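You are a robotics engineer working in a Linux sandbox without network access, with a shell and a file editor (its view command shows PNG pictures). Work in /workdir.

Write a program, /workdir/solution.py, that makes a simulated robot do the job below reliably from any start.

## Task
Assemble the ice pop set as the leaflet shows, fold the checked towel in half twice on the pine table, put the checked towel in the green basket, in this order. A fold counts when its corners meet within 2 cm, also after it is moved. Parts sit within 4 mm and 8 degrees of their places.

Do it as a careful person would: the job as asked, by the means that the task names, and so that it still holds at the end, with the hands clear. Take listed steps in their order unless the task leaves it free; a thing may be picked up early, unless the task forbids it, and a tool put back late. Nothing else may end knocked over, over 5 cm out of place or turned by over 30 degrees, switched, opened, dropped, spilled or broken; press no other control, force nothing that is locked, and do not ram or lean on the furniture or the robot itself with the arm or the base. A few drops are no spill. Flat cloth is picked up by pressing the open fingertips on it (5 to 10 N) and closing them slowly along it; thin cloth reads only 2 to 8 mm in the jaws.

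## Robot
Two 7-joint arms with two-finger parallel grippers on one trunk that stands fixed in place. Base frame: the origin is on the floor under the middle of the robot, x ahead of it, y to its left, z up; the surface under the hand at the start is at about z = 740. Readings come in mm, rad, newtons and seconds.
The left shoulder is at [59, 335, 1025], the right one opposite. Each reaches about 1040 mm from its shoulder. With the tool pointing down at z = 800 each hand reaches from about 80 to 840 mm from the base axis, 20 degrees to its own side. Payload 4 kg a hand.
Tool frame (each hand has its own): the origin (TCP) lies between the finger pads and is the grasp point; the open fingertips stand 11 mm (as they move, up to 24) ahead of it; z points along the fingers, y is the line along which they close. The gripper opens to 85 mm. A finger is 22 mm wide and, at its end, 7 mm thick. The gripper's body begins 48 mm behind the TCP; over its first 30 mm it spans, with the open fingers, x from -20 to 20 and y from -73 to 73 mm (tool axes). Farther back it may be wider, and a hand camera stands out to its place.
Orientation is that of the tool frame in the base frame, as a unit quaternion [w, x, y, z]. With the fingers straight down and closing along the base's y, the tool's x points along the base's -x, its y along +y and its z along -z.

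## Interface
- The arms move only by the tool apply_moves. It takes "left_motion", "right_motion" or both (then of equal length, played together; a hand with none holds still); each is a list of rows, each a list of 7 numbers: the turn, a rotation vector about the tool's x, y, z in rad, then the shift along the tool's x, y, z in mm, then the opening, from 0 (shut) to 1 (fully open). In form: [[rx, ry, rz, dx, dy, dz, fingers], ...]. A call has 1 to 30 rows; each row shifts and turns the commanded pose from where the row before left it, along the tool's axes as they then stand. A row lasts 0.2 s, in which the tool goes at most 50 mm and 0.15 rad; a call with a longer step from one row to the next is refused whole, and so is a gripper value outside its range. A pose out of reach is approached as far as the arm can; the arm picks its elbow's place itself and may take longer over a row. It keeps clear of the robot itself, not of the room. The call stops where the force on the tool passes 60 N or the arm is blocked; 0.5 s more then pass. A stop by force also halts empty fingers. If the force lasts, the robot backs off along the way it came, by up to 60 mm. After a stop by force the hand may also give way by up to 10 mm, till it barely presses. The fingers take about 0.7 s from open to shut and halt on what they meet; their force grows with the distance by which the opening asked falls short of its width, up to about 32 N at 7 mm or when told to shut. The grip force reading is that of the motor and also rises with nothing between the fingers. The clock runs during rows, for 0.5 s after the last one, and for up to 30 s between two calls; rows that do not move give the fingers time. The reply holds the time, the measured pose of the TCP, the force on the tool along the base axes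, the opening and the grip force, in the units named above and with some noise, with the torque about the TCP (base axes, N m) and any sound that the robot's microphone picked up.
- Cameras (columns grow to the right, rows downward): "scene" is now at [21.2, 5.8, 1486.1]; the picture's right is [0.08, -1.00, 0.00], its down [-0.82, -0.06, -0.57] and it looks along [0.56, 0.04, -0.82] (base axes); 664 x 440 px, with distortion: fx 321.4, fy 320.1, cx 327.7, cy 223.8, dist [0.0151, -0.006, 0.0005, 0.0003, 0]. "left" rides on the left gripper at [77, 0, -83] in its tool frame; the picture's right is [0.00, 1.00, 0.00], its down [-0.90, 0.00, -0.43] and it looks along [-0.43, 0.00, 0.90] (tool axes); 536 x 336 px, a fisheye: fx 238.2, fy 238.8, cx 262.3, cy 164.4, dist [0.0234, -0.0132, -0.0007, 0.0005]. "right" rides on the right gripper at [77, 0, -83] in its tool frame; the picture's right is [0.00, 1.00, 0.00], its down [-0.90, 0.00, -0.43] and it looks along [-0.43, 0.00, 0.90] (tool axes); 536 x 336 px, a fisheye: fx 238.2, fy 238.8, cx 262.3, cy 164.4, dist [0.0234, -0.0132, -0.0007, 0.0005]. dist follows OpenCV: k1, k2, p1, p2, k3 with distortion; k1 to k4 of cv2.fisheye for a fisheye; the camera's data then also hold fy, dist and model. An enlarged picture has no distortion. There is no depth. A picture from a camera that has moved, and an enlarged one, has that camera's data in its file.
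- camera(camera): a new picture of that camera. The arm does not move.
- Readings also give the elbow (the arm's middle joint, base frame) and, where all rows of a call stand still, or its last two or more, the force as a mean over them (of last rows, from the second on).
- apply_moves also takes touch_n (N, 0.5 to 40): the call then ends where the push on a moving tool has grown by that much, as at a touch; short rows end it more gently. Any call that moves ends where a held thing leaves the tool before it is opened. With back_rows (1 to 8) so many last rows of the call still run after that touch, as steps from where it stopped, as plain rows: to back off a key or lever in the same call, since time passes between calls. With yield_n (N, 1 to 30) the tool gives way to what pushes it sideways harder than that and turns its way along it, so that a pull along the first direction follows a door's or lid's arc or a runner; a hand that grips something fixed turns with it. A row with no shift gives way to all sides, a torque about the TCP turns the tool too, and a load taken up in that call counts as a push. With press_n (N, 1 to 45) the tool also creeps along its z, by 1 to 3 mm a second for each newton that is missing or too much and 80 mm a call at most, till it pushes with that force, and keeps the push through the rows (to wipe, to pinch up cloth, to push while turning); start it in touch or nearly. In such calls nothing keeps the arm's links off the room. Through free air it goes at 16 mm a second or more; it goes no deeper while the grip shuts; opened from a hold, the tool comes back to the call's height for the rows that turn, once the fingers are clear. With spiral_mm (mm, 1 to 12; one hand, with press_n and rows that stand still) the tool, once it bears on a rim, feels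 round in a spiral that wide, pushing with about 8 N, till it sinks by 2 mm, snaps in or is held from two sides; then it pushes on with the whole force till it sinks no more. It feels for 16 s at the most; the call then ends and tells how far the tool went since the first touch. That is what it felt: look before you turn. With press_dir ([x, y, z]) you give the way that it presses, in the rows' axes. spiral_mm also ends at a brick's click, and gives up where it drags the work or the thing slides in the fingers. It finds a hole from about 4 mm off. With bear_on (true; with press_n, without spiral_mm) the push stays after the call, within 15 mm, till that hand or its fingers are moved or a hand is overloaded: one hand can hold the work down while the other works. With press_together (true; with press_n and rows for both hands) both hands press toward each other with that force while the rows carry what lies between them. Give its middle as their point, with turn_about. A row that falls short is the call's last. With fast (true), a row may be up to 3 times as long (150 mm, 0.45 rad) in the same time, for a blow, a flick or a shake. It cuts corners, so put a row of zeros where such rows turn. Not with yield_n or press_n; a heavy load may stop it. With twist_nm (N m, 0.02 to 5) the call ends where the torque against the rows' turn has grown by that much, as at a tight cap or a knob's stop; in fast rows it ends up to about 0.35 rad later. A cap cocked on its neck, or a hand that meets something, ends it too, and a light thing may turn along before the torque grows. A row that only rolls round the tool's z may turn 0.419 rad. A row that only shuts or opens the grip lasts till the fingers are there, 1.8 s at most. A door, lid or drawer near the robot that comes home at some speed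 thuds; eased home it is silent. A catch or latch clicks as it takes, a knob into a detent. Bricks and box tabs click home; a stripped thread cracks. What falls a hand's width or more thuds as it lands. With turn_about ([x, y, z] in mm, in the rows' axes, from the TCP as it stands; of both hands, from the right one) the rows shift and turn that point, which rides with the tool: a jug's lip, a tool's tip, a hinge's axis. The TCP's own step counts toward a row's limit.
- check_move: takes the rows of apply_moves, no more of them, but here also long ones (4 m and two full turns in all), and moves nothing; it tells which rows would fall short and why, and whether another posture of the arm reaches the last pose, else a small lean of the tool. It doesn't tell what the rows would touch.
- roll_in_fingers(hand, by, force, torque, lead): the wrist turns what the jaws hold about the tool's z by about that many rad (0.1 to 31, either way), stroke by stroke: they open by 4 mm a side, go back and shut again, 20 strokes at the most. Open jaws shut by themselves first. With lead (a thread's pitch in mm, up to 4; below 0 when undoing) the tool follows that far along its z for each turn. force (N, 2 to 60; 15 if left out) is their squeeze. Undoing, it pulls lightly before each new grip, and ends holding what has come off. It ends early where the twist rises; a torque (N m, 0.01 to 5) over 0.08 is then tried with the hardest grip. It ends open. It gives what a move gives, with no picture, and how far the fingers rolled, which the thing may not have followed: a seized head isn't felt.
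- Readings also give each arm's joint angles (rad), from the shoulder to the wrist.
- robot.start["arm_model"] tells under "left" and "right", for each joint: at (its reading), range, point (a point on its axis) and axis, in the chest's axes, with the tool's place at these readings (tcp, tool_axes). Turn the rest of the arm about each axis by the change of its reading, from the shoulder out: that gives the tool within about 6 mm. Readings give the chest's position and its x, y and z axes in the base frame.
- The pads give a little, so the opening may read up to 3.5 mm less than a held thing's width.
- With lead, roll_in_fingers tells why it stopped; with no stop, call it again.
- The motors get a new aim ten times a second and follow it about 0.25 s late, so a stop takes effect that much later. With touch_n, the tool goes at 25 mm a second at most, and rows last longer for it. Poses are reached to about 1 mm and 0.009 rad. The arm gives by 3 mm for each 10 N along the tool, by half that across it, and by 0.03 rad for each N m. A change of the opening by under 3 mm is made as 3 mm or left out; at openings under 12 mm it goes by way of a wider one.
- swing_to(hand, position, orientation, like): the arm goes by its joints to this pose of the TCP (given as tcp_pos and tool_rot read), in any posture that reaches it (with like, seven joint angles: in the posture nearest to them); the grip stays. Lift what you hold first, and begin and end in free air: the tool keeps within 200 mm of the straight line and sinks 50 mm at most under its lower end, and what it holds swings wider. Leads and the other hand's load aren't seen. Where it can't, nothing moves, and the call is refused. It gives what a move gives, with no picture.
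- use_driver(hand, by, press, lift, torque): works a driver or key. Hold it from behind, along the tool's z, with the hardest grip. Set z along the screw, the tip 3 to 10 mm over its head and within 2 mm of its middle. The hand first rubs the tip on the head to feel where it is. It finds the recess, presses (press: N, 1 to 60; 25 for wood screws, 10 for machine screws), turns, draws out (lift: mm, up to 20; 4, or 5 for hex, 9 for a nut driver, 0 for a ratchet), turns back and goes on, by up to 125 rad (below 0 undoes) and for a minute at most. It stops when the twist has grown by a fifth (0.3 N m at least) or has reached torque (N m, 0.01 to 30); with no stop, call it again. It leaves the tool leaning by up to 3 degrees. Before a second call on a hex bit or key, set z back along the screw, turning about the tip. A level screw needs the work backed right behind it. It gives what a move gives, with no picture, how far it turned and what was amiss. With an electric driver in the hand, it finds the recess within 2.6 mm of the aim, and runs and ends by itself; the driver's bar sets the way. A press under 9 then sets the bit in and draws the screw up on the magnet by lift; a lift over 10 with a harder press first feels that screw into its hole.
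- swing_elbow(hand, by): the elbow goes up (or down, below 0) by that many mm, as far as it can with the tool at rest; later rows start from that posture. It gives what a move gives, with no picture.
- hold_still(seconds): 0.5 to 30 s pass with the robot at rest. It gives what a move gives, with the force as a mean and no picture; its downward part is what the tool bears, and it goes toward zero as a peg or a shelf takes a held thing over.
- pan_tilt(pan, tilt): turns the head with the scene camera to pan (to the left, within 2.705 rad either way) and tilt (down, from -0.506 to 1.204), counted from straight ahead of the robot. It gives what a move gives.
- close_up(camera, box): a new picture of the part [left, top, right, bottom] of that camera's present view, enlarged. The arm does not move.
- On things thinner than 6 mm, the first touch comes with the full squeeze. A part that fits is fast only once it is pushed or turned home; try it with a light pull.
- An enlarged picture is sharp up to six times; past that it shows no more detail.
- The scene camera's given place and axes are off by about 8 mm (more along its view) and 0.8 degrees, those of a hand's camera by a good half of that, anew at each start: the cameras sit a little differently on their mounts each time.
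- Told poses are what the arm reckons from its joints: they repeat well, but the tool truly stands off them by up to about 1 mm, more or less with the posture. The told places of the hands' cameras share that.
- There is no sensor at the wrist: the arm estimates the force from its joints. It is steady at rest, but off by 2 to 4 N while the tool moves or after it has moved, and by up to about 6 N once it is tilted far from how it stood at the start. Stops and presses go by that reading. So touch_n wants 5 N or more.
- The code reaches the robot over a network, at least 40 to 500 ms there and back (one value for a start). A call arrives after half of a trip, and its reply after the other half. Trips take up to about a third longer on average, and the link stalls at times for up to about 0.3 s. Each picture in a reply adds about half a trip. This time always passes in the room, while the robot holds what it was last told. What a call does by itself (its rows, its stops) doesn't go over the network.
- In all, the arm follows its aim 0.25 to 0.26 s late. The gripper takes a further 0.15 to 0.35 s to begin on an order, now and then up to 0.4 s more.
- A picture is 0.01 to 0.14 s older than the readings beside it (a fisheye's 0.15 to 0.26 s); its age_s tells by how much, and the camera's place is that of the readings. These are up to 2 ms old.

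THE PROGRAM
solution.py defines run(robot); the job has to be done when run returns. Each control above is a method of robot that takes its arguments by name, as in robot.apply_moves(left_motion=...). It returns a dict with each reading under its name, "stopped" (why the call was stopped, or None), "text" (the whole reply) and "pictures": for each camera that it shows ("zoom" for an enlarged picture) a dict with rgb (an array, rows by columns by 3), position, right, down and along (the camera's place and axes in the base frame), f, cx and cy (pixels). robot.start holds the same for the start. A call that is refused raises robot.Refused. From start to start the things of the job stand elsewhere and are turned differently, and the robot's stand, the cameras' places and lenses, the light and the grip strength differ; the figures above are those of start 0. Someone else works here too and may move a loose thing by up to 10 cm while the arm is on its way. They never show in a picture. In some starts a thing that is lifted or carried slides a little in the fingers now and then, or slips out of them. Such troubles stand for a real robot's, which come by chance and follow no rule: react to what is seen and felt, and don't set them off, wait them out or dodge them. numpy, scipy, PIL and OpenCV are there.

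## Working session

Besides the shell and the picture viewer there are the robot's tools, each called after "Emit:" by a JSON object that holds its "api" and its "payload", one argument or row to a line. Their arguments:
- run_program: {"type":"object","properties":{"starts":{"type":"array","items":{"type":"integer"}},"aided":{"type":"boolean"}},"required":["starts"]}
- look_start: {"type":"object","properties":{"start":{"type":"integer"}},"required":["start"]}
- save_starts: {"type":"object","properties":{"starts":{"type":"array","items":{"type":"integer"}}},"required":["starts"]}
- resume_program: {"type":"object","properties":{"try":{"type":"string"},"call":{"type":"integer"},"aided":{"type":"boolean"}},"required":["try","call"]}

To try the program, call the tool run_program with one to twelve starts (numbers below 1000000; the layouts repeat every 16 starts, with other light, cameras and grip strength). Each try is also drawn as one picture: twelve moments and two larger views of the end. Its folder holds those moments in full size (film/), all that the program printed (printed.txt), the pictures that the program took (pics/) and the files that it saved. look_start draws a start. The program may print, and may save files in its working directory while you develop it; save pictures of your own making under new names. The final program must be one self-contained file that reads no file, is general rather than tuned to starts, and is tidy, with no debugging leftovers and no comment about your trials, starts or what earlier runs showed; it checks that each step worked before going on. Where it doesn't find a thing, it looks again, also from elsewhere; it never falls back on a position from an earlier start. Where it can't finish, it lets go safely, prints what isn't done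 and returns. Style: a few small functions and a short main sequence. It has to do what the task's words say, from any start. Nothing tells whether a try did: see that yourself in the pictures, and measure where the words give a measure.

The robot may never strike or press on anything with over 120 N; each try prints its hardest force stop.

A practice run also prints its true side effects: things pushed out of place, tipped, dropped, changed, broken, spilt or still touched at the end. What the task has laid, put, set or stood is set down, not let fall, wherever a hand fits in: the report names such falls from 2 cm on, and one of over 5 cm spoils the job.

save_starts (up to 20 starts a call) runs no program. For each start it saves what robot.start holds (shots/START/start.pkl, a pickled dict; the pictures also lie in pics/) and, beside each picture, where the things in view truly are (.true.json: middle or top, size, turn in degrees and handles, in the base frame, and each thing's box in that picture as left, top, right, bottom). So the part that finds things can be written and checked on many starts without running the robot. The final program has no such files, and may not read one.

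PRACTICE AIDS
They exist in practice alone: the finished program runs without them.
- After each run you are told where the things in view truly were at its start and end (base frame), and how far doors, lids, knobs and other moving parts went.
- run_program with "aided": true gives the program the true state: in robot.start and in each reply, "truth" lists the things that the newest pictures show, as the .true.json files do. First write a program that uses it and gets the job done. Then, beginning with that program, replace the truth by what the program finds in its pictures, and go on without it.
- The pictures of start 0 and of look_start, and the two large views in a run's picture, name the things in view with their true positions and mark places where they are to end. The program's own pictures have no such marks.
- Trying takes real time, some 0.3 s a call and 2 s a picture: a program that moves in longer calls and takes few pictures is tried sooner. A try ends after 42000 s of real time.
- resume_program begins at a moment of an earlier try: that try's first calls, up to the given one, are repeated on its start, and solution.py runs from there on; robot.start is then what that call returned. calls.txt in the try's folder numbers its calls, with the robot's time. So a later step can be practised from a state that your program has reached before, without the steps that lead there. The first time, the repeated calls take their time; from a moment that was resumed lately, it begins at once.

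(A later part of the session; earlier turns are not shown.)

Emit:
{"api": "run_program", "payload": {
  "starts": [2,15,6,11,1,3,4,5,9,10],
  "aided": true
}}

```text
start 2: the program ran to its end; ended at 108 s after 41 calls; force stops 0; side effects: none; picture: runs/008_start2/film.png
truly, at the start (base frame, mm): ice pop rack middle [406.0, 126.0, 765.0], turned -92.0 degrees; ice pop mold middle [750.0, 244.0, 780.0], turned 81.0 degrees; red pop stick middle [552.0, 25.0, 784.0], turned -161.0 degrees; ice pop mold middle [781.0, 120.0, 780.0], turned -37.0 degrees; orange pop stick middle [730.0, 179.0, 784.0], turned 86.0 degrees; ice pop mold middle [572.0, 168.0, 790.0], turned -124.0 degrees; green pop stick middle [605.0, 90.0, 769.0], turned -130.0 degrees; ice pop mold middle [719.0, -17.0, 780.0], turned -30.0 degrees; purple pop stick middle [592.0, 237.0, 769.0], turned 83.0 degrees; small yellow funnel middle [501.0, 329.0, 766.0], turned -177.0 degrees; checked towel middle [524.0, -266.0, 741.0], its own corners [[373.0, -18.0, 741.0], [367.0, -508.0, 744.0], [674.0, -517.0, 741.0], [688.0, -24.0, 741.0]], 99% lying open; pine table top [760.0, 355.0, 740.0], turned 90.0 degrees; towel basket top [948.0, -230.0, 744.0], turned -115.0 degrees; drying board middle [600.0, 170.0, 771.0], turned -90.0 degrees; white clothespin middle [530.0, 395.0, 748.0], turned -87.0 degrees; green clothespin middle [470.0, 395.0, 748.0], turned -95.0 degrees
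truly, at the end (base frame, mm): ice pop rack middle [406.0, 126.0, 765.0], turned -92.0 degrees; ice pop mold middle [750.0, 244.0, 780.0], turned 81.0 degrees; red pop stick middle [552.0, 25.0, 784.0], turned -161.0 degrees; ice pop mold middle [781.0, 120.0, 780.0], turned -37.0 degrees; orange pop stick middle [730.0, 179.0, 784.0], turned 86.0 degrees; ice pop mold middle [572.0, 168.0, 790.0], turned -124.0 degrees; green pop stick middle [605.0, 90.0, 769.0], turned -130.0 degrees; ice pop mold middle [719.0, -17.0, 780.0], turned -30.0 degrees; purple pop stick middle [592.0, 237.0, 769.0], turned 83.0 degrees; small yellow funnel middle [501.0, 329.0, 766.0], turned -177.0 degrees; checked towel middle [930.0, -225.0, 753.0], its own corners [[852.0, -228.0, 745.0], [808.0, -278.0, 762.0], [804.0, -286.0, 761.0], [806.0, -283.0, 745.0]], 28% lying open; pine table top [760.0, 355.0, 740.0], turned 90.0 degrees; towel basket top [946.0, -232.0, 744.0], turned -115.0 degrees; red clothespin middle [410.0, 395.0, 748.0], turned -84.0 degrees; green clothespin middle [470.0, 395.0, 748.0], turned -95.0 degrees; white clothespin middle [530.0, 395.0, 748.0], turned -87.0 degrees

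start 15: the program ran to its end; ended at 119 s after 47 calls; force stops 0; side effects: none; picture: runs/008_start15/film.png
truly, at the start (base frame, mm): ice pop rack middle [414.0, 252.0, 765.0], turned -112.0 degrees; ice pop mold middle [690.0, 59.0, 780.0], turned 100.0 degrees; red pop stick middle [538.0, 172.0, 769.0], turned 100.0 degrees; ice pop mold middle [745.0, 178.0, 780.0], turned -146.0 degrees; orange pop stick middle [656.0, 140.0, 769.0], turned 176.0 degrees; ice pop mold middle [599.0, 159.0, 790.0], turned -134.0 degrees; green pop stick middle [586.0, 84.0, 784.0], turned -149.0 degrees; ice pop mold middle [467.0, 67.0, 780.0], turned -4.0 degrees; purple pop stick middle [736.0, 350.0, 784.0], turned 109.0 degrees; small yellow funnel middle [540.0, 291.0, 776.0], turned -47.0 degrees; checked towel middle [511.0, -223.0, 741.0], its own corners [[355.0, 22.0, 741.0], [359.0, -468.0, 744.0], [666.0, -470.0, 741.0], [669.0, 23.0, 741.0]], 96% lying open; pine table top [760.0, 405.0, 740.0], turned 90.0 degrees; towel basket top [930.0, -151.0, 744.0], turned -67.0 degrees; drying board middle [600.0, 220.0, 771.0], turned -90.0 degrees; green clothespin middle [470.0, 445.0, 748.0], turned -95.0 degrees; white clothespin middle [530.0, 445.0, 748.0], turned -87.0 degrees
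truly, at the end (base frame, mm): ice pop rack middle [414.0, 252.0, 765.0], turned -112.0 degrees; ice pop mold middle [690.0, 59.0, 780.0], turned 100.0 degrees; red pop stick middle [538.0, 172.0, 769.0], turned 100.0 degrees; ice pop mold middle [745.0, 178.0, 780.0], turned -146.0 degrees; orange pop stick middle [656.0, 140.0, 769.0], turned 176.0 degrees; ice pop mold middle [599.0, 159.0, 790.0], turned -134.0 degrees; green pop stick middle [586.0, 84.0, 784.0], turned -149.0 degrees; ice pop mold middle [467.0, 67.0, 780.0], turned -4.0 degrees; purple pop stick middle [736.0, 350.0, 784.0], turned 109.0 degrees; small yellow funnel middle [540.0, 291.0, 776.0], turned -47.0 degrees; checked towel middle [830.0, -157.0, 759.0], its own corners [[636.0, -175.0, 741.0], [892.0, -264.0, 748.0], [884.0, -268.0, 745.0], [621.0, -188.0, 741.0]], 34% lying open; pine table top [760.0, 405.0, 740.0], turned 90.0 degrees; towel basket top [930.0, -151.0, 744.0], turned -67.0 degrees; green basket middle [930.0, -151.0, 765.0], turned -67.0 degrees; red clothespin middle [410.0, 445.0, 748.0], turned -84.0 degrees; green clothespin middle [470.0, 445.0, 748.0], turned -95.0 degrees

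start 6: the program ran to its end; ended at 95 s after 41 calls; force stops 0; side effects: none; picture: runs/008_start6/film.png
truly, at the start (base frame, mm): ice pop rack middle [307.0, 282.0, 765.0], turned -89.0 degrees; ice pop mold middle [660.0, 431.0, 780.0], turned 47.0 degrees; red pop stick middle [400.0, 205.0, 784.0], turned 105.0 degrees; ice pop mold middle [637.0, 369.0, 780.0], turned 91.0 degrees; orange pop stick middle [541.0, 379.0, 769.0], turned -38.0 degrees; ice pop mold middle [423.0, 451.0, 790.0], turned 40.0 degrees; green pop stick middle [640.0, 244.0, 784.0], turned 37.0 degrees; ice pop mold middle [505.0, 160.0, 780.0], turned -37.0 degrees; purple pop stick middle [534.0, 296.0, 769.0], turned 155.0 degrees; small yellow funnel middle [441.0, 347.0, 776.0], turned 0.0 degrees; checked towel middle [437.0, -145.0, 741.0], its own corners [[284.0, 102.0, 741.0], [281.0, -388.0, 744.0], [588.0, -395.0, 741.0], [599.0, 98.0, 741.0]], 98% lying open; pine table top [660.0, 505.0, 740.0], turned 90.0 degrees; towel basket top [767.0, -122.0, 744.0], turned -98.0 degrees; drying board middle [498.0, 332.0, 771.0], turned -90.0 degrees; green basket middle [767.0, -122.0, 765.0], turned -98.0 degrees; white clothespin middle [430.0, 545.0, 748.0], turned -87.0 degrees
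truly, at the end (base frame, mm): ice pop rack middle [307.0, 282.0, 765.0], turned -89.0 degrees; ice pop mold middle [660.0, 431.0, 780.0], turned 47.0 degrees; red pop stick middle [400.0, 205.0, 784.0], turned 105.0 degrees; ice pop mold middle [637.0, 369.0, 780.0], turned 91.0 degrees; orange pop stick middle [541.0, 379.0, 769.0], turned -38.0 degrees; ice pop mold middle [423.0, 451.0, 790.0], turned 40.0 degrees; green pop stick middle [640.0, 244.0, 784.0], turned 37.0 degrees; ice pop mold middle [505.0, 160.0, 780.0], turned -37.0 degrees; purple pop stick middle [534.0, 296.0, 769.0], turned 155.0 degrees; small yellow funnel middle [441.0, 347.0, 776.0], turned 0.0 degrees; checked towel middle [684.0, -81.0, 764.0], its own corners [[748.0, -101.0, 745.0], [493.0, -106.0, 745.0], [642.0, -213.0, 741.0], [727.0, -245.0, 745.0]], 36% lying open; towel basket top [769.0, -123.0, 744.0], turned -98.0 degrees; drying board middle [498.0, 332.0, 771.0], turned -90.0 degrees; green clothespin middle [370.0, 545.0, 748.0], turned -95.0 degrees; white clothespin middle [430.0, 545.0, 748.0], turned -87.0 degrees; red clothespin middle [310.0, 545.0, 748.0], turned -84.0 degrees

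start 11: the program ran to its end; ended at 124 s after 47 calls; force stops 0; side effects: none; picture: runs/008_start11/film.png
truly, at the start (base frame, mm): ice pop rack middle [276.0, 319.0, 765.0], turned -93.0 degrees; ice pop mold middle [463.0, 409.0, 790.0], turned -123.0 degrees; red pop stick middle [587.0, 152.0, 784.0], turned 134.0 degrees; ice pop mold middle [386.0, 354.0, 790.0], turned 23.0 degrees; orange pop stick middle [389.0, 417.0, 769.0], turned 170.0 degrees; ice pop mold middle [602.0, 317.0, 780.0], turned -52.0 degrees; green pop stick middle [547.0, 243.0, 759.0], turned 85.0 degrees; ice pop mold middle [466.0, 174.0, 780.0], turned -126.0 degrees; purple pop stick middle [565.0, 393.0, 784.0], turned -128.0 degrees; small yellow funnel middle [382.0, 258.0, 776.0], turned -90.0 degrees; checked towel middle [381.0, -118.0, 741.0], its own corners [[220.0, 124.0, 741.0], [234.0, -366.0, 745.0], [541.0, -363.0, 741.0], [534.0, 131.0, 741.0]], 98% lying open; pine table top [610.0, 505.0, 740.0], turned 90.0 degrees; towel basket top [709.0, -132.0, 744.0], turned -81.0 degrees; blue tub middle [505.0, 545.0, 762.0], turned -90.0 degrees; white clothespin middle [380.0, 545.0, 748.0], turned -87.0 degrees; green clothespin middle [320.0, 545.0, 748.0], turned -95.0 degrees
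truly, at the end (base frame, mm): ice pop rack middle [276.0, 319.0, 765.0], turned -93.0 degrees; ice pop mold middle [463.0, 409.0, 790.0], turned -123.0 degrees; red pop stick middle [587.0, 152.0, 784.0], turned 134.0 degrees; ice pop mold middle [386.0, 354.0, 790.0], turned 23.0 degrees; orange pop stick middle [389.0, 417.0, 769.0], turned 170.0 degrees; ice pop mold middle [602.0, 317.0, 780.0], turned -52.0 degrees; green pop stick middle [547.0, 243.0, 759.0], turned 85.0 degrees; ice pop mold middle [466.0, 174.0, 780.0], turned -126.0 degrees; purple pop stick middle [565.0, 393.0, 784.0], turned -128.0 degrees; small yellow funnel middle [382.0, 258.0, 776.0], turned -90.0 degrees; checked towel middle [452.0, -92.0, 748.0], its own corners [[398.0, -180.0, 741.0], [397.0, -226.0, 748.0], [403.0, -226.0, 743.0], [410.0, -222.0, 741.0]], 25% lying open; pine table top [610.0, 505.0, 740.0], turned 90.0 degrees; towel basket top [709.0, -134.0, 744.0], turned -81.0 degrees; drying board middle [450.0, 320.0, 771.0], turned -90.0 degrees; white clothespin middle [380.0, 545.0, 748.0], turned -87.0 degrees; green clothespin middle [320.0, 545.0, 748.0], turned -95.0 degrees

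start 1: the program ran to its end; ended at 104 s after 41 calls; force stops 0; side effects: none; picture: runs/008_start1/film.png
truly, at the start (base frame, mm): ice pop rack middle [307.0, 303.0, 765.0], turned -87.0 degrees; ice pop mold middle [440.0, 407.0, 780.0], turned -75.0 degrees; red pop stick middle [627.0, 205.0, 784.0], turned 101.0 degrees; ice pop mold middle [498.0, 361.0, 790.0], turned 28.0 degrees; orange pop stick middle [438.0, 292.0, 769.0], turned -46.0 degrees; ice pop mold middle [558.0, 265.0, 790.0], turned -58.0 degrees; green pop stick middle [640.0, 114.0, 784.0], turned 66.0 degrees; ice pop mold middle [378.0, 116.0, 780.0], turned 138.0 degrees; purple pop stick middle [600.0, 392.0, 784.0], turned 140.0 degrees; small yellow funnel middle [550.0, 136.0, 772.0], turned 109.0 degrees; checked towel middle [417.0, -188.0, 741.0], its own corners [[248.0, 49.0, 741.0], [278.0, -440.0, 744.0], [585.0, -427.0, 741.0], [563.0, 65.0, 741.0]], 98% lying open; pine table top [660.0, 455.0, 740.0], turned 90.0 degrees; towel basket top [812.0, -161.0, 744.0], turned -98.0 degrees; drying board middle [500.0, 270.0, 771.0], turned -90.0 degrees; white clothespin middle [430.0, 495.0, 748.0], turned -87.0 degrees; blue tub middle [555.0, 495.0, 762.0], turned -90.0 degrees
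truly, at the end (base frame, mm): ice pop rack middle [307.0, 303.0, 765.0], turned -87.0 degrees; ice pop mold middle [440.0, 407.0, 780.0], turned -75.0 degrees; red pop stick middle [627.0, 205.0, 784.0], turned 101.0 degrees; ice pop mold middle [498.0, 361.0, 790.0], turned 28.0 degrees; orange pop stick middle [438.0, 292.0, 769.0], turned -46.0 degrees; ice pop mold middle [558.0, 265.0, 790.0], turned -58.0 degrees; green pop stick middle [640.0, 114.0, 784.0], turned 66.0 degrees; ice pop mold middle [378.0, 116.0, 780.0], turned 138.0 degrees; purple pop stick middle [600.0, 392.0, 784.0], turned 140.0 degrees; small yellow funnel middle [550.0, 136.0, 772.0], turned 109.0 degrees; checked towel middle [494.0, -166.0, 745.0], its own corners [[405.0, -262.0, 741.0], [458.0, -312.0, 747.0], [450.0, -310.0, 741.0], [473.0, -297.0, 741.0]], 29% lying open; pine table top [660.0, 455.0, 740.0], turned 90.0 degrees; towel basket top [810.0, -167.0, 744.0], turned -98.0 degrees; drying board middle [500.0, 270.0, 771.0], turned -90.0 degrees; white clothespin middle [430.0, 495.0, 748.0], turned -87.0 degrees; green clothespin middle [370.0, 495.0, 748.0], turned -95.0 degrees

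start 3: the program ran to its end; ended at 101 s after 41 calls; force stops 0; side effects: none; picture: runs/008_start3/film.png
truly, at the start (base frame, mm): ice pop rack middle [264.0, 204.0, 765.0], turned -91.0 degrees; ice pop mold middle [610.0, 233.0, 780.0], turned -69.0 degrees; red pop stick middle [386.0, 233.0, 769.0], turned -73.0 degrees; ice pop mold middle [460.0, 287.0, 790.0], turned 135.0 degrees; orange pop stick middle [584.0, 325.0, 784.0], turned 105.0 degrees; ice pop mold middle [378.0, 27.0, 780.0], turned 172.0 degrees; green pop stick middle [498.0, 216.0, 769.0], turned -83.0 degrees; ice pop mold middle [356.0, 365.0, 780.0], turned 13.0 degrees; purple pop stick middle [578.0, 137.0, 784.0], turned 82.0 degrees; small yellow funnel middle [371.0, 303.0, 776.0], turned -7.0 degrees; checked towel middle [376.0, -237.0, 741.0], its own corners [[225.0, 11.0, 741.0], [219.0, -479.0, 744.0], [526.0, -488.0, 741.0], [540.0, 5.0, 741.0]], 98% lying open; pine table top [610.0, 405.0, 740.0], turned 90.0 degrees; towel basket top [719.0, -198.0, 744.0], turned -92.0 degrees; drying board middle [450.0, 220.0, 771.0], turned -90.0 degrees; blue tub middle [505.0, 445.0, 762.0], turned -90.0 degrees; green basket middle [719.0, -198.0, 765.0], turned -92.0 degrees
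truly, at the end (base frame, mm): ice pop rack middle [264.0, 204.0, 765.0], turned -91.0 degrees; ice pop mold middle [610.0, 233.0, 780.0], turned -69.0 degrees; red pop stick middle [386.0, 233.0, 769.0], turned -73.0 degrees; ice pop mold middle [460.0, 287.0, 790.0], turned 135.0 degrees; orange pop stick middle [584.0, 325.0, 784.0], turned 105.0 degrees; ice pop mold middle [378.0, 27.0, 780.0], turned 172.0 degrees; green pop stick middle [498.0, 216.0, 769.0], turned -83.0 degrees; ice pop mold middle [356.0, 365.0, 780.0], turned 13.0 degrees; purple pop stick middle [578.0, 137.0, 784.0], turned 82.0 degrees; small yellow funnel middle [371.0, 303.0, 776.0], turned -7.0 degrees; checked towel middle [686.0, -228.0, 762.0], its own corners [[770.0, -230.0, 745.0], [676.0, -335.0, 747.0], [624.0, -353.0, 747.0], [631.0, -340.0, 745.0]], 21% lying open; pine table top [610.0, 405.0, 740.0], turned 90.0 degrees; towel basket top [719.0, -200.0, 744.0], turned -92.0 degrees; drying board middle [450.0, 220.0, 771.0], turned -90.0 degrees; white clothespin middle [380.0, 445.0, 748.0], turned -87.0 degrees; green clothespin middle [320.0, 445.0, 748.0], turned -95.0 degrees

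start 4: the program ran to its end; ended at 124 s after 47 calls; force stops 0; side effects: none; picture: runs/008_start4/film.png
truly, at the start (base frame, mm): ice pop rack middle [359.0, 257.0, 765.0], turned -74.0 degrees; ice pop mold middle [476.0, 132.0, 790.0], turned 108.0 degrees; red pop stick middle [622.0, 189.0, 798.0], turned -90.0 degrees; ice pop mold middle [545.0, 140.0, 790.0], turned -105.0 degrees; orange pop stick middle [622.0, 313.0, 798.0], turned -90.0 degrees; ice pop mold middle [459.0, 251.0, 790.0], turned 4.0 degrees; green pop stick middle [684.0, 250.0, 784.0], turned -167.0 degrees; ice pop mold middle [651.0, 34.0, 780.0], turned -34.0 degrees; purple pop stick middle [694.0, 158.0, 784.0], turned 6.0 degrees; small yellow funnel middle [489.0, 313.0, 776.0], turned -21.0 degrees; checked towel middle [489.0, -232.0, 741.0], its own corners [[343.0, 19.0, 741.0], [327.0, -471.0, 744.0], [634.0, -486.0, 741.0], [657.0, 7.0, 741.0]], 97% lying open; pine table top [710.0, 405.0, 740.0], turned 90.0 degrees; towel basket top [849.0, -189.0, 744.0], turned -69.0 degrees; drying board middle [550.0, 220.0, 771.0], turned -90.0 degrees; white clothespin middle [480.0, 445.0, 748.0], turned -87.0 degrees; green clothespin middle [420.0, 445.0, 748.0], turned -95.0 degrees
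truly, at the end (base frame, mm): ice pop rack middle [359.0, 257.0, 765.0], turned -74.0 degrees; ice pop mold middle [476.0, 132.0, 790.0], turned 108.0 degrees; red pop stick middle [622.0, 189.0, 798.0], turned -90.0 degrees; ice pop mold middle [545.0, 140.0, 790.0], turned -105.0 degrees; orange pop stick middle [622.0, 313.0, 798.0], turned -90.0 degrees; ice pop mold middle [459.0, 251.0, 790.0], turned 4.0 degrees; green pop stick middle [684.0, 250.0, 784.0], turned -167.0 degrees; ice pop mold middle [651.0, 34.0, 780.0], turned -34.0 degrees; purple pop stick middle [694.0, 158.0, 784.0], turned 6.0 degrees; small yellow funnel middle [489.0, 313.0, 776.0], turned -21.0 degrees; checked towel middle [465.0, -390.0, 743.0], its own corners [[385.0, -500.0, 741.0], [396.0, -516.0, 750.0], [397.0, -516.0, 743.0], [400.0, -511.0, 742.0]], 27% lying open; pine table top [710.0, 405.0, 740.0], turned 90.0 degrees; towel basket top [851.0, -198.0, 744.0], turned -69.0 degrees; green clothespin middle [420.0, 445.0, 748.0], turned -95.0 degrees; red clothespin middle [360.0, 445.0, 748.0], turned -84.0 degrees; white clothespin middle [480.0, 445.0, 748.0], turned -87.0 degrees

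start 5: the program ran to its end; ended at 105 s after 41 calls; force stops 0; side effects: none; picture: runs/008_start5/film.png
truly, at the start (base frame, mm): ice pop rack middle [314.0, 304.0, 765.0], turned -96.0 degrees; ice pop mold middle [686.0, 149.0, 780.0], turned 141.0 degrees; red pop stick middle [547.0, 361.0, 769.0], turned -20.0 degrees; ice pop mold middle [677.0, 417.0, 780.0], turned 156.0 degrees; orange pop stick middle [432.0, 294.0, 769.0], turned -25.0 degrees; ice pop mold middle [446.0, 413.0, 780.0], turned -53.0 degrees; green pop stick middle [400.0, 118.0, 784.0], turned -79.0 degrees; ice pop mold middle [670.0, 266.0, 780.0], turned -139.0 degrees; purple pop stick middle [477.0, 220.0, 769.0], turned 120.0 degrees; small yellow funnel middle [473.0, 130.0, 771.0], turned 45.0 degrees; checked towel middle [426.0, -206.0, 741.0], its own corners [[262.0, 34.0, 741.0], [282.0, -455.0, 744.0], [589.0, -449.0, 741.0], [577.0, 44.0, 741.0]], 98% lying open; pine table top [660.0, 455.0, 740.0], turned 90.0 degrees; towel basket top [766.0, -121.0, 744.0], turned -94.0 degrees; drying board middle [500.0, 270.0, 771.0], turned -90.0 degrees; white clothespin middle [430.0, 495.0, 748.0], turned -87.0 degrees; green clothespin middle [370.0, 495.0, 748.0], turned -95.0 degrees
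truly, at the end (base frame, mm): ice pop rack middle [314.0, 304.0, 765.0], turned -96.0 degrees; ice pop mold middle [686.0, 149.0, 780.0], turned 141.0 degrees; red pop stick middle [547.0, 361.0, 769.0], turned -20.0 degrees; ice pop mold middle [677.0, 417.0, 780.0], turned 156.0 degrees; orange pop stick middle [432.0, 294.0, 769.0], turned -25.0 degrees; ice pop mold middle [446.0, 413.0, 780.0], turned -53.0 degrees; green pop stick middle [400.0, 118.0, 784.0], turned -79.0 degrees; ice pop mold middle [670.0, 266.0, 780.0], turned -139.0 degrees; purple pop stick middle [477.0, 220.0, 769.0], turned 120.0 degrees; small yellow funnel middle [473.0, 130.0, 771.0], turned 45.0 degrees; checked towel middle [696.0, -129.0, 757.0], its own corners [[521.0, -118.0, 741.0], [693.0, -241.0, 750.0], [691.0, -244.0, 745.0], [512.0, -125.0, 742.0]], 34% lying open; pine table top [660.0, 455.0, 740.0], turned 90.0 degrees; towel basket top [765.0, -122.0, 744.0], turned -94.0 degrees; drying board middle [500.0, 270.0, 771.0], turned -90.0 degrees; green clothespin middle [370.0, 495.0, 748.0], turned -95.0 degrees; white clothespin middle [430.0, 495.0, 748.0], turned -87.0 degrees

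start 9: the program ran to its end; ended at 98 s after 41 calls; force stops 0; side effects: none; picture: runs/008_start9/film.png
truly, at the start (base frame, mm): ice pop rack middle [297.0, 289.0, 765.0], turned -93.0 degrees; ice pop mold middle [418.0, 171.0, 790.0], turned 134.0 degrees; red pop stick middle [632.0, 144.0, 784.0], turned -145.0 degrees; ice pop mold middle [392.0, 111.0, 780.0], turned -79.0 degrees; orange pop stick middle [709.0, 358.0, 763.0], turned 111.0 degrees; ice pop mold middle [420.0, 368.0, 790.0], turned 171.0 degrees; green pop stick middle [509.0, 204.0, 769.0], turned 36.0 degrees; ice pop mold middle [648.0, 231.0, 780.0], turned 115.0 degrees; purple pop stick middle [599.0, 355.0, 763.0], turned 109.0 degrees; small yellow funnel middle [412.0, 257.0, 776.0], turned 52.0 degrees; checked towel middle [429.0, -188.0, 741.0], its own corners [[254.0, 44.0, 741.0], [297.0, -444.0, 744.0], [603.0, -423.0, 741.0], [568.0, 69.0, 741.0]], 98% lying open; pine table top [660.0, 455.0, 740.0], turned 90.0 degrees; towel basket top [768.0, -128.0, 744.0], turned -71.0 degrees; blue tub middle [555.0, 495.0, 762.0], turned -90.0 degrees; drying board middle [493.0, 280.0, 771.0], turned -89.0 degrees; white clothespin middle [430.0, 495.0, 748.0], turned -87.0 degrees
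truly, at the end (base frame, mm): ice pop rack middle [297.0, 289.0, 765.0], turned -93.0 degrees; ice pop mold middle [418.0, 171.0, 790.0], turned 134.0 degrees; red pop stick middle [632.0, 144.0, 784.0], turned -145.0 degrees; ice pop mold middle [392.0, 111.0, 780.0], turned -79.0 degrees; orange pop stick middle [709.0, 358.0, 763.0], turned 111.0 degrees; ice pop mold middle [420.0, 368.0, 790.0], turned 171.0 degrees; green pop stick middle [509.0, 204.0, 769.0], turned 36.0 degrees; ice pop mold middle [648.0, 231.0, 780.0], turned 115.0 degrees; purple pop stick middle [599.0, 355.0, 763.0], turned 109.0 degrees; small yellow funnel middle [412.0, 257.0, 776.0], turned 52.0 degrees; checked towel middle [434.0, -354.0, 751.0], its own corners [[309.0, -334.0, 741.0], [357.0, -428.0, 754.0], [392.0, -514.0, 704.0], [371.0, -487.0, 733.0]], 26% lying open; pine table top [660.0, 455.0, 740.0], turned 90.0 degrees; towel basket top [769.0, -131.0, 744.0], turned -71.0 degrees; drying board middle [493.0, 280.0, 771.0], turned -89.0 degrees; green clothespin middle [370.0, 495.0, 748.0], turned -95.0 degrees; white clothespin middle [430.0, 495.0, 748.0], turned -87.0 degrees

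start 10: the program ran to its end; ended at 109 s after 47 calls; force stops 0; side effects: none; picture: runs/008_start10/film.png
truly, at the start (base frame, mm): ice pop rack middle [363.0, 212.0, 765.0], turned -85.0 degrees; ice pop mold middle [482.0, 318.0, 790.0], turned -55.0 degrees; red pop stick middle [651.0, 99.0, 784.0], turned -171.0 degrees; ice pop mold middle [613.0, 37.0, 780.0], turned -177.0 degrees; orange pop stick middle [668.0, 353.0, 784.0], turned 172.0 degrees; ice pop mold middle [531.0, 64.0, 780.0], turned 122.0 degrees; green pop stick middle [461.0, 90.0, 784.0], turned -20.0 degrees; ice pop mold middle [473.0, 259.0, 790.0], turned -159.0 degrees; purple pop stick middle [687.0, 185.0, 784.0], turned 173.0 degrees; small yellow funnel middle [572.0, 160.0, 776.0], turned 64.0 degrees; checked towel middle [475.0, -230.0, 741.0], its own corners [[341.0, 28.0, 741.0], [302.0, -461.0, 745.0], [608.0, -490.0, 741.0], [655.0, 0.0, 741.0]], 98% lying open; pine table top [710.0, 405.0, 740.0], turned 90.0 degrees; towel basket top [804.0, -199.0, 744.0], turned -85.0 degrees; drying board middle [550.0, 220.0, 771.0], turned -90.0 degrees; blue tub middle [605.0, 445.0, 762.0], turned -90.0 degrees; white clothespin middle [480.0, 445.0, 748.0], turned -87.0 degrees
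truly, at the end (base frame, mm): ice pop rack middle [363.0, 212.0, 765.0], turned -85.0 degrees; ice pop mold middle [482.0, 318.0, 790.0], turned -55.0 degrees; red pop stick middle [651.0, 99.0, 784.0], turned -171.0 degrees; ice pop mold middle [613.0, 37.0, 780.0], turned -177.0 degrees; orange pop stick middle [668.0, 353.0, 784.0], turned 172.0 degrees; ice pop mold middle [531.0, 64.0, 780.0], turned 122.0 degrees; green pop stick middle [461.0, 90.0, 784.0], turned -20.0 degrees; ice pop mold middle [473.0, 259.0, 790.0], turned -159.0 degrees; purple pop stick middle [687.0, 185.0, 784.0], turned 173.0 degrees; small yellow funnel middle [572.0, 160.0, 776.0], turned 64.0 degrees; checked towel middle [791.0, -182.0, 763.0], its own corners [[745.0, -190.0, 774.0], [733.0, -316.0, 749.0], [776.0, -311.0, 745.0], [782.0, -276.0, 745.0]], 22% lying open; pine table top [710.0, 405.0, 740.0], turned 90.0 degrees; towel basket top [804.0, -200.0, 744.0], turned -85.0 degrees; green clothespin middle [420.0, 445.0, 748.0], turned -95.0 degrees; red clothespin middle [360.0, 445.0, 748.0], turned -84.0 degrees; white clothespin middle [480.0, 445.0, 748.0], turned -87.0 degrees
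```

```bash
cd /workdir; for d in runs/008*; do echo $d $(head -1 $d/out.txt); awk '/^(fold1|hang2|fold2|over|hang3|in|end) /{t=$1} /GAPS/{printf "%s%s ", t, $0; t="grasp"} /tilts/{printf "%s ", $0}' $d/out.txt | sed 's/ *GAPS //g; s/, /,/g'; echo; grep -o " w [0-9.]*" $d/out.txt | tr -d '\n' | sed 's/ w//g'; echo; grep -o "^.\{30\}\|(row [^;]*;\|stopped[^;]*" $d/out.txt | grep -B1 "(row\|stopped" | grep -v "^--" | tr '\n' ' '; echo; done
```

```text
runs/008_start1 {'w2': 64, 'F': 7, 'again': 0, 'over': 42}
fold1[4,8,495,498,500,493] hang2[58,10,45,28,41,31] fold2[77,9,73,26,66,22] over[76,10,73,26,65,22] tilts [35,30,25,25,25] 25 [[-1.03  1.53 -0.    1.27 -1.    1.76  1.29]] grasp[76,10,73,26,65,22] hang3[76,10,73,26,65,22] in[76,10,73,26,65,22] end[76,10,73,26,65,22] 
 56.7 56.7 2.5 2.8 2.5 2.8 64.8 4.3 4.0 4.0 70.4 84.9 0.0 0.0 0.0 0.0 16.7

runs/008_start10 {'w2': 58, 'F': 7, 'again': 44, 'over': 35}
fold1[4,7,494,497,500,491] hang2[17,9,21,8,17,16] fold2[13,7,17,3,15,9] over[13,7,18,3,15,9] tilts [25,25,25,25,25] 35 [[-1.14  1.53  0.    1.28 -1.07  1.73  1.29]] grasp[13,7,19,3,15,9] hang3[197,23,203,83,203,96] in[98,44,121,35,127,63] end[98,43,129,35,128,63] 
 56.8 56.8 2.5 2.0 2.5 2.0 58.5 4.5 44.5 3.9 3.9 3.9 70.3 85.1 2.8 2.5 2.5 2.5 16.5

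runs/008_start11 {'w2': 58, 'F': 7, 'again': 50, 'over': 42}
fold1[4,8,495,498,500,493] hang2[17,10,25,6,19,16] fold2[43,6,46,7,46,11] over[43,7,46,8,46,15] tilts [20,20,20,20,20] 20 [[-0.95  1.52 -0.    1.34 -0.99  1.73  1.34]] grasp[43,7,46,8,46,15] hang3[43,7,46,8,46,15] in[43,7,46,8,46,15] end[43,7,46,8,46,15] 
 56.8 56.4 2.7 2.4 2.7 2.4 58.5 4.1 50.0 5.4 5.1 5.1 70.7 85.3 0.0 0.0 0.0 0.0 16.7

runs/008_start15 {'w2': 58, 'F': 7, 'again': 50, 'over': 42}
fold1[4,9,495,498,501,492] hang2[20,26,31,6,22,30] fold2[30,11,35,4,34,13] over[33,13,44,5,38,16] tilts [40,35,35,40,45] 40 [[-1.17  1.51 -0.    1.38 -1.12  1.68  1.35]] grasp[33,12,44,5,38,16] hang3[33,13,312,318,302,327] in[19,14,272,275,265,282] end[19,9,271,274,264,281] 
 56.8 56.3 3.1 2.8 2.8 2.8 58.5 4.8 50.1 6.4 3.1 3.1 70.0 85.1 2.5 2.5 2.5 2.5 16.5
115.2 r [ 946 -254  772] e [-4 (row 19: joint 1 at its end (1 is at the shoulder); 118.1 r [ 550 -500 1000] e [ 3 (row 1: joint 1 at its end (1 is at the shoulder); 
runs/008_start2 {'w2': 58, 'F': 7, 'again': 0, 'over': 42}
fold1[4,8,495,498,500,493] hang2[27,10,27,5,27,12] fold2[28,6,32,4,31,6] over[29,8,31,3,31,10] tilts [70,70,55,25,25] 40 [[-1.2   1.55  0.    1.19 -1.1   1.76  1.22]] grasp[29,7,31,4,31,11] hang3[193,62,237,46,228,92] in[83,13,83,17,91,24] end[71,9,68,16,76,17] 
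 56.8 56.8 2.3 2.3 2.3 2.3 58.9 4.3 4.1 4.1 70.8 85.3 11.6 3.2 3.2 3.2 17.1
96.6 r [ 977  -95 1017] e [-21 (row 21: joint 4 at its end (1 is at the shoulder); 
runs/008_start3 {'w2': 64, 'F': 9, 'again': 0, 'over': 42}
fold1[17,9,490,496,496,490] hang2[31,20,113,68,97,84] fold2[29,26,58,13,33,30] over[38,13,64,17,54,28] tilts [25,25,25,25,25] 35 [[-1.2   1.52 -0.    1.34 -1.    1.73  1.34]] grasp[46,5,66,19,62,21] hang3[214,20,222,22,204,28] in[176,11,171,20,173,25] end[177,55,140,14,190,45] 
 56.4 56.9 2.4 1.9 2.4 1.9 64.8 3.1 3.1 3.1 71.2 85.2 4.0 3.6 3.6 3.6 16.8
81.3 r [ 420 -555  744] e [ 0. stopped in row 5 (right hand): the held thing left the tool 
runs/008_start4 {'w2': 54, 'F': 7, 'again': 56, 'over': 42}
fold1[5,8,495,498,501,492] hang2[20,10,22,4,22,14] fold2[17,7,20,5,20,10] over[18,7,21,5,20,10] tilts [25,25,25,25,30] 35 [[-1.14  1.53  0.    1.28 -1.07  1.73  1.29]] grasp[18,7,21,5,20,10] hang3[18,7,21,5,20,10] in[18,7,21,5,20,10] end[18,7,21,5,20,10] 
 56.3 56.3 2.9 2.9 2.9 2.9 53.9 3.5 56.3 4.1 4.1 4.1 70.5 85.3 0.0 0.0 0.0 0.0 16.8

runs/008_start5 {'w2': 58, 'F': 5, 'again': 0, 'over': 42}
fold1[4,7,495,497,500,492] hang2[18,11,30,14,29,14] fold2[23,8,29,11,33,9] over[21,12,59,34,54,37] tilts [30,25,25,25,25] 25 [[-1.03  1.53 -0.    1.27 -1.    1.76  1.29]] grasp[21,9,58,34,56,36] hang3[21,6,351,357,349,359] in[10,8,207,211,207,211] end[11,6,211,214,211,215] 
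 56.7 56.4 2.9 2.3 2.9 2.3 58.8 3.6 3.6 3.6 69.9 85.3 2.3 2.3 2.3 2.3 16.4

runs/008_start6 {'w2': 58, 'F': 7, 'again': 0, 'over': 42}
fold1[5,9,495,498,501,492] hang2[71,102,59,40,65,124] fold2[63,178,55,80,140,112] over[63,178,72,71,127,125] tilts [30,30,20,20,20] 20 [[-0.95  1.52 -0.    1.34 -0.99  1.73  1.34]] grasp[62,175,72,63,122,125] hang3[244,152,137,318,123,324] in[117,182,255,61,153,234] end[145,183,255,90,154,272] 
 56.6 56.6 2.3 1.9 2.3 1.9 58.5 1.9 1.9 1.9 69.9 85.1 2.3 1.9 1.9 1.9 17.1

runs/008_start9 {'w2': 58, 'F': 10, 'again': 0, 'over': 35}
fold1[5,9,495,497,501,491] hang2[132,78,83,60,155,80] fold2[175,115,104,44,219,72] over[165,106,106,45,202,64] tilts [25,25,25,25,25] 25 [[-1.03  1.53 -0.    1.27 -1.    1.76  1.29]] grasp[165,105,106,44,201,64] hang3[165,105,106,44,201,64] in[165,105,106,44,201,64] end[165,105,106,44,201,64] 
 56.8 57.1 2.5 2.5 2.5 2.5 57.7 2.8 2.5 2.5 71.7 85.1 0.0 0.0 0.0 0.0 16.8
```

```bash
cd /workdir
cat > tagpics.py <<'E'
import sys,pickle,cv2,numpy as np
out,nc,tags=sys.argv[1],int(sys.argv[2]),sys.argv[3].split(',')
ims=[]
for d in sys.argv[4:]:
    L=pickle.load(open(d+'/log.pkl','rb'))
    for t in tags:
        e=[e for e in L if e['tag']==t]
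        W=1680//nc;H=int(W*.72)
        im=np.zeros((H,W,3),np.uint8)
        if e:
            a=e[0]['pic']['rgb'][:,:,::-1]; s=min(W/a.shape[1],H/a.shape[0]); a=cv2.resize(a,None,fx=s,fy=s,interpolation=cv2.INTER_AREA)[:H,:W]; im[:a.shape[0],:a.shape[1]]=a
        cv2.putText(im,d.split('start')[1]+' '+t,(3,14),0,0.5,(0,255,255),1); ims.append(im)
while len(ims)%nc: ims.append(ims[0]*0)
cv2.imwrite(out,np.vstack([np.hstack(ims[i:i+nc]) for i in range(0,len(ims),nc)]))
E
python3 tagpics.py pics/a.png 5 pinched2,fold2,over,flat,flat2 runs/008_start{10,11,4,2}
```

```text
(no output)
```

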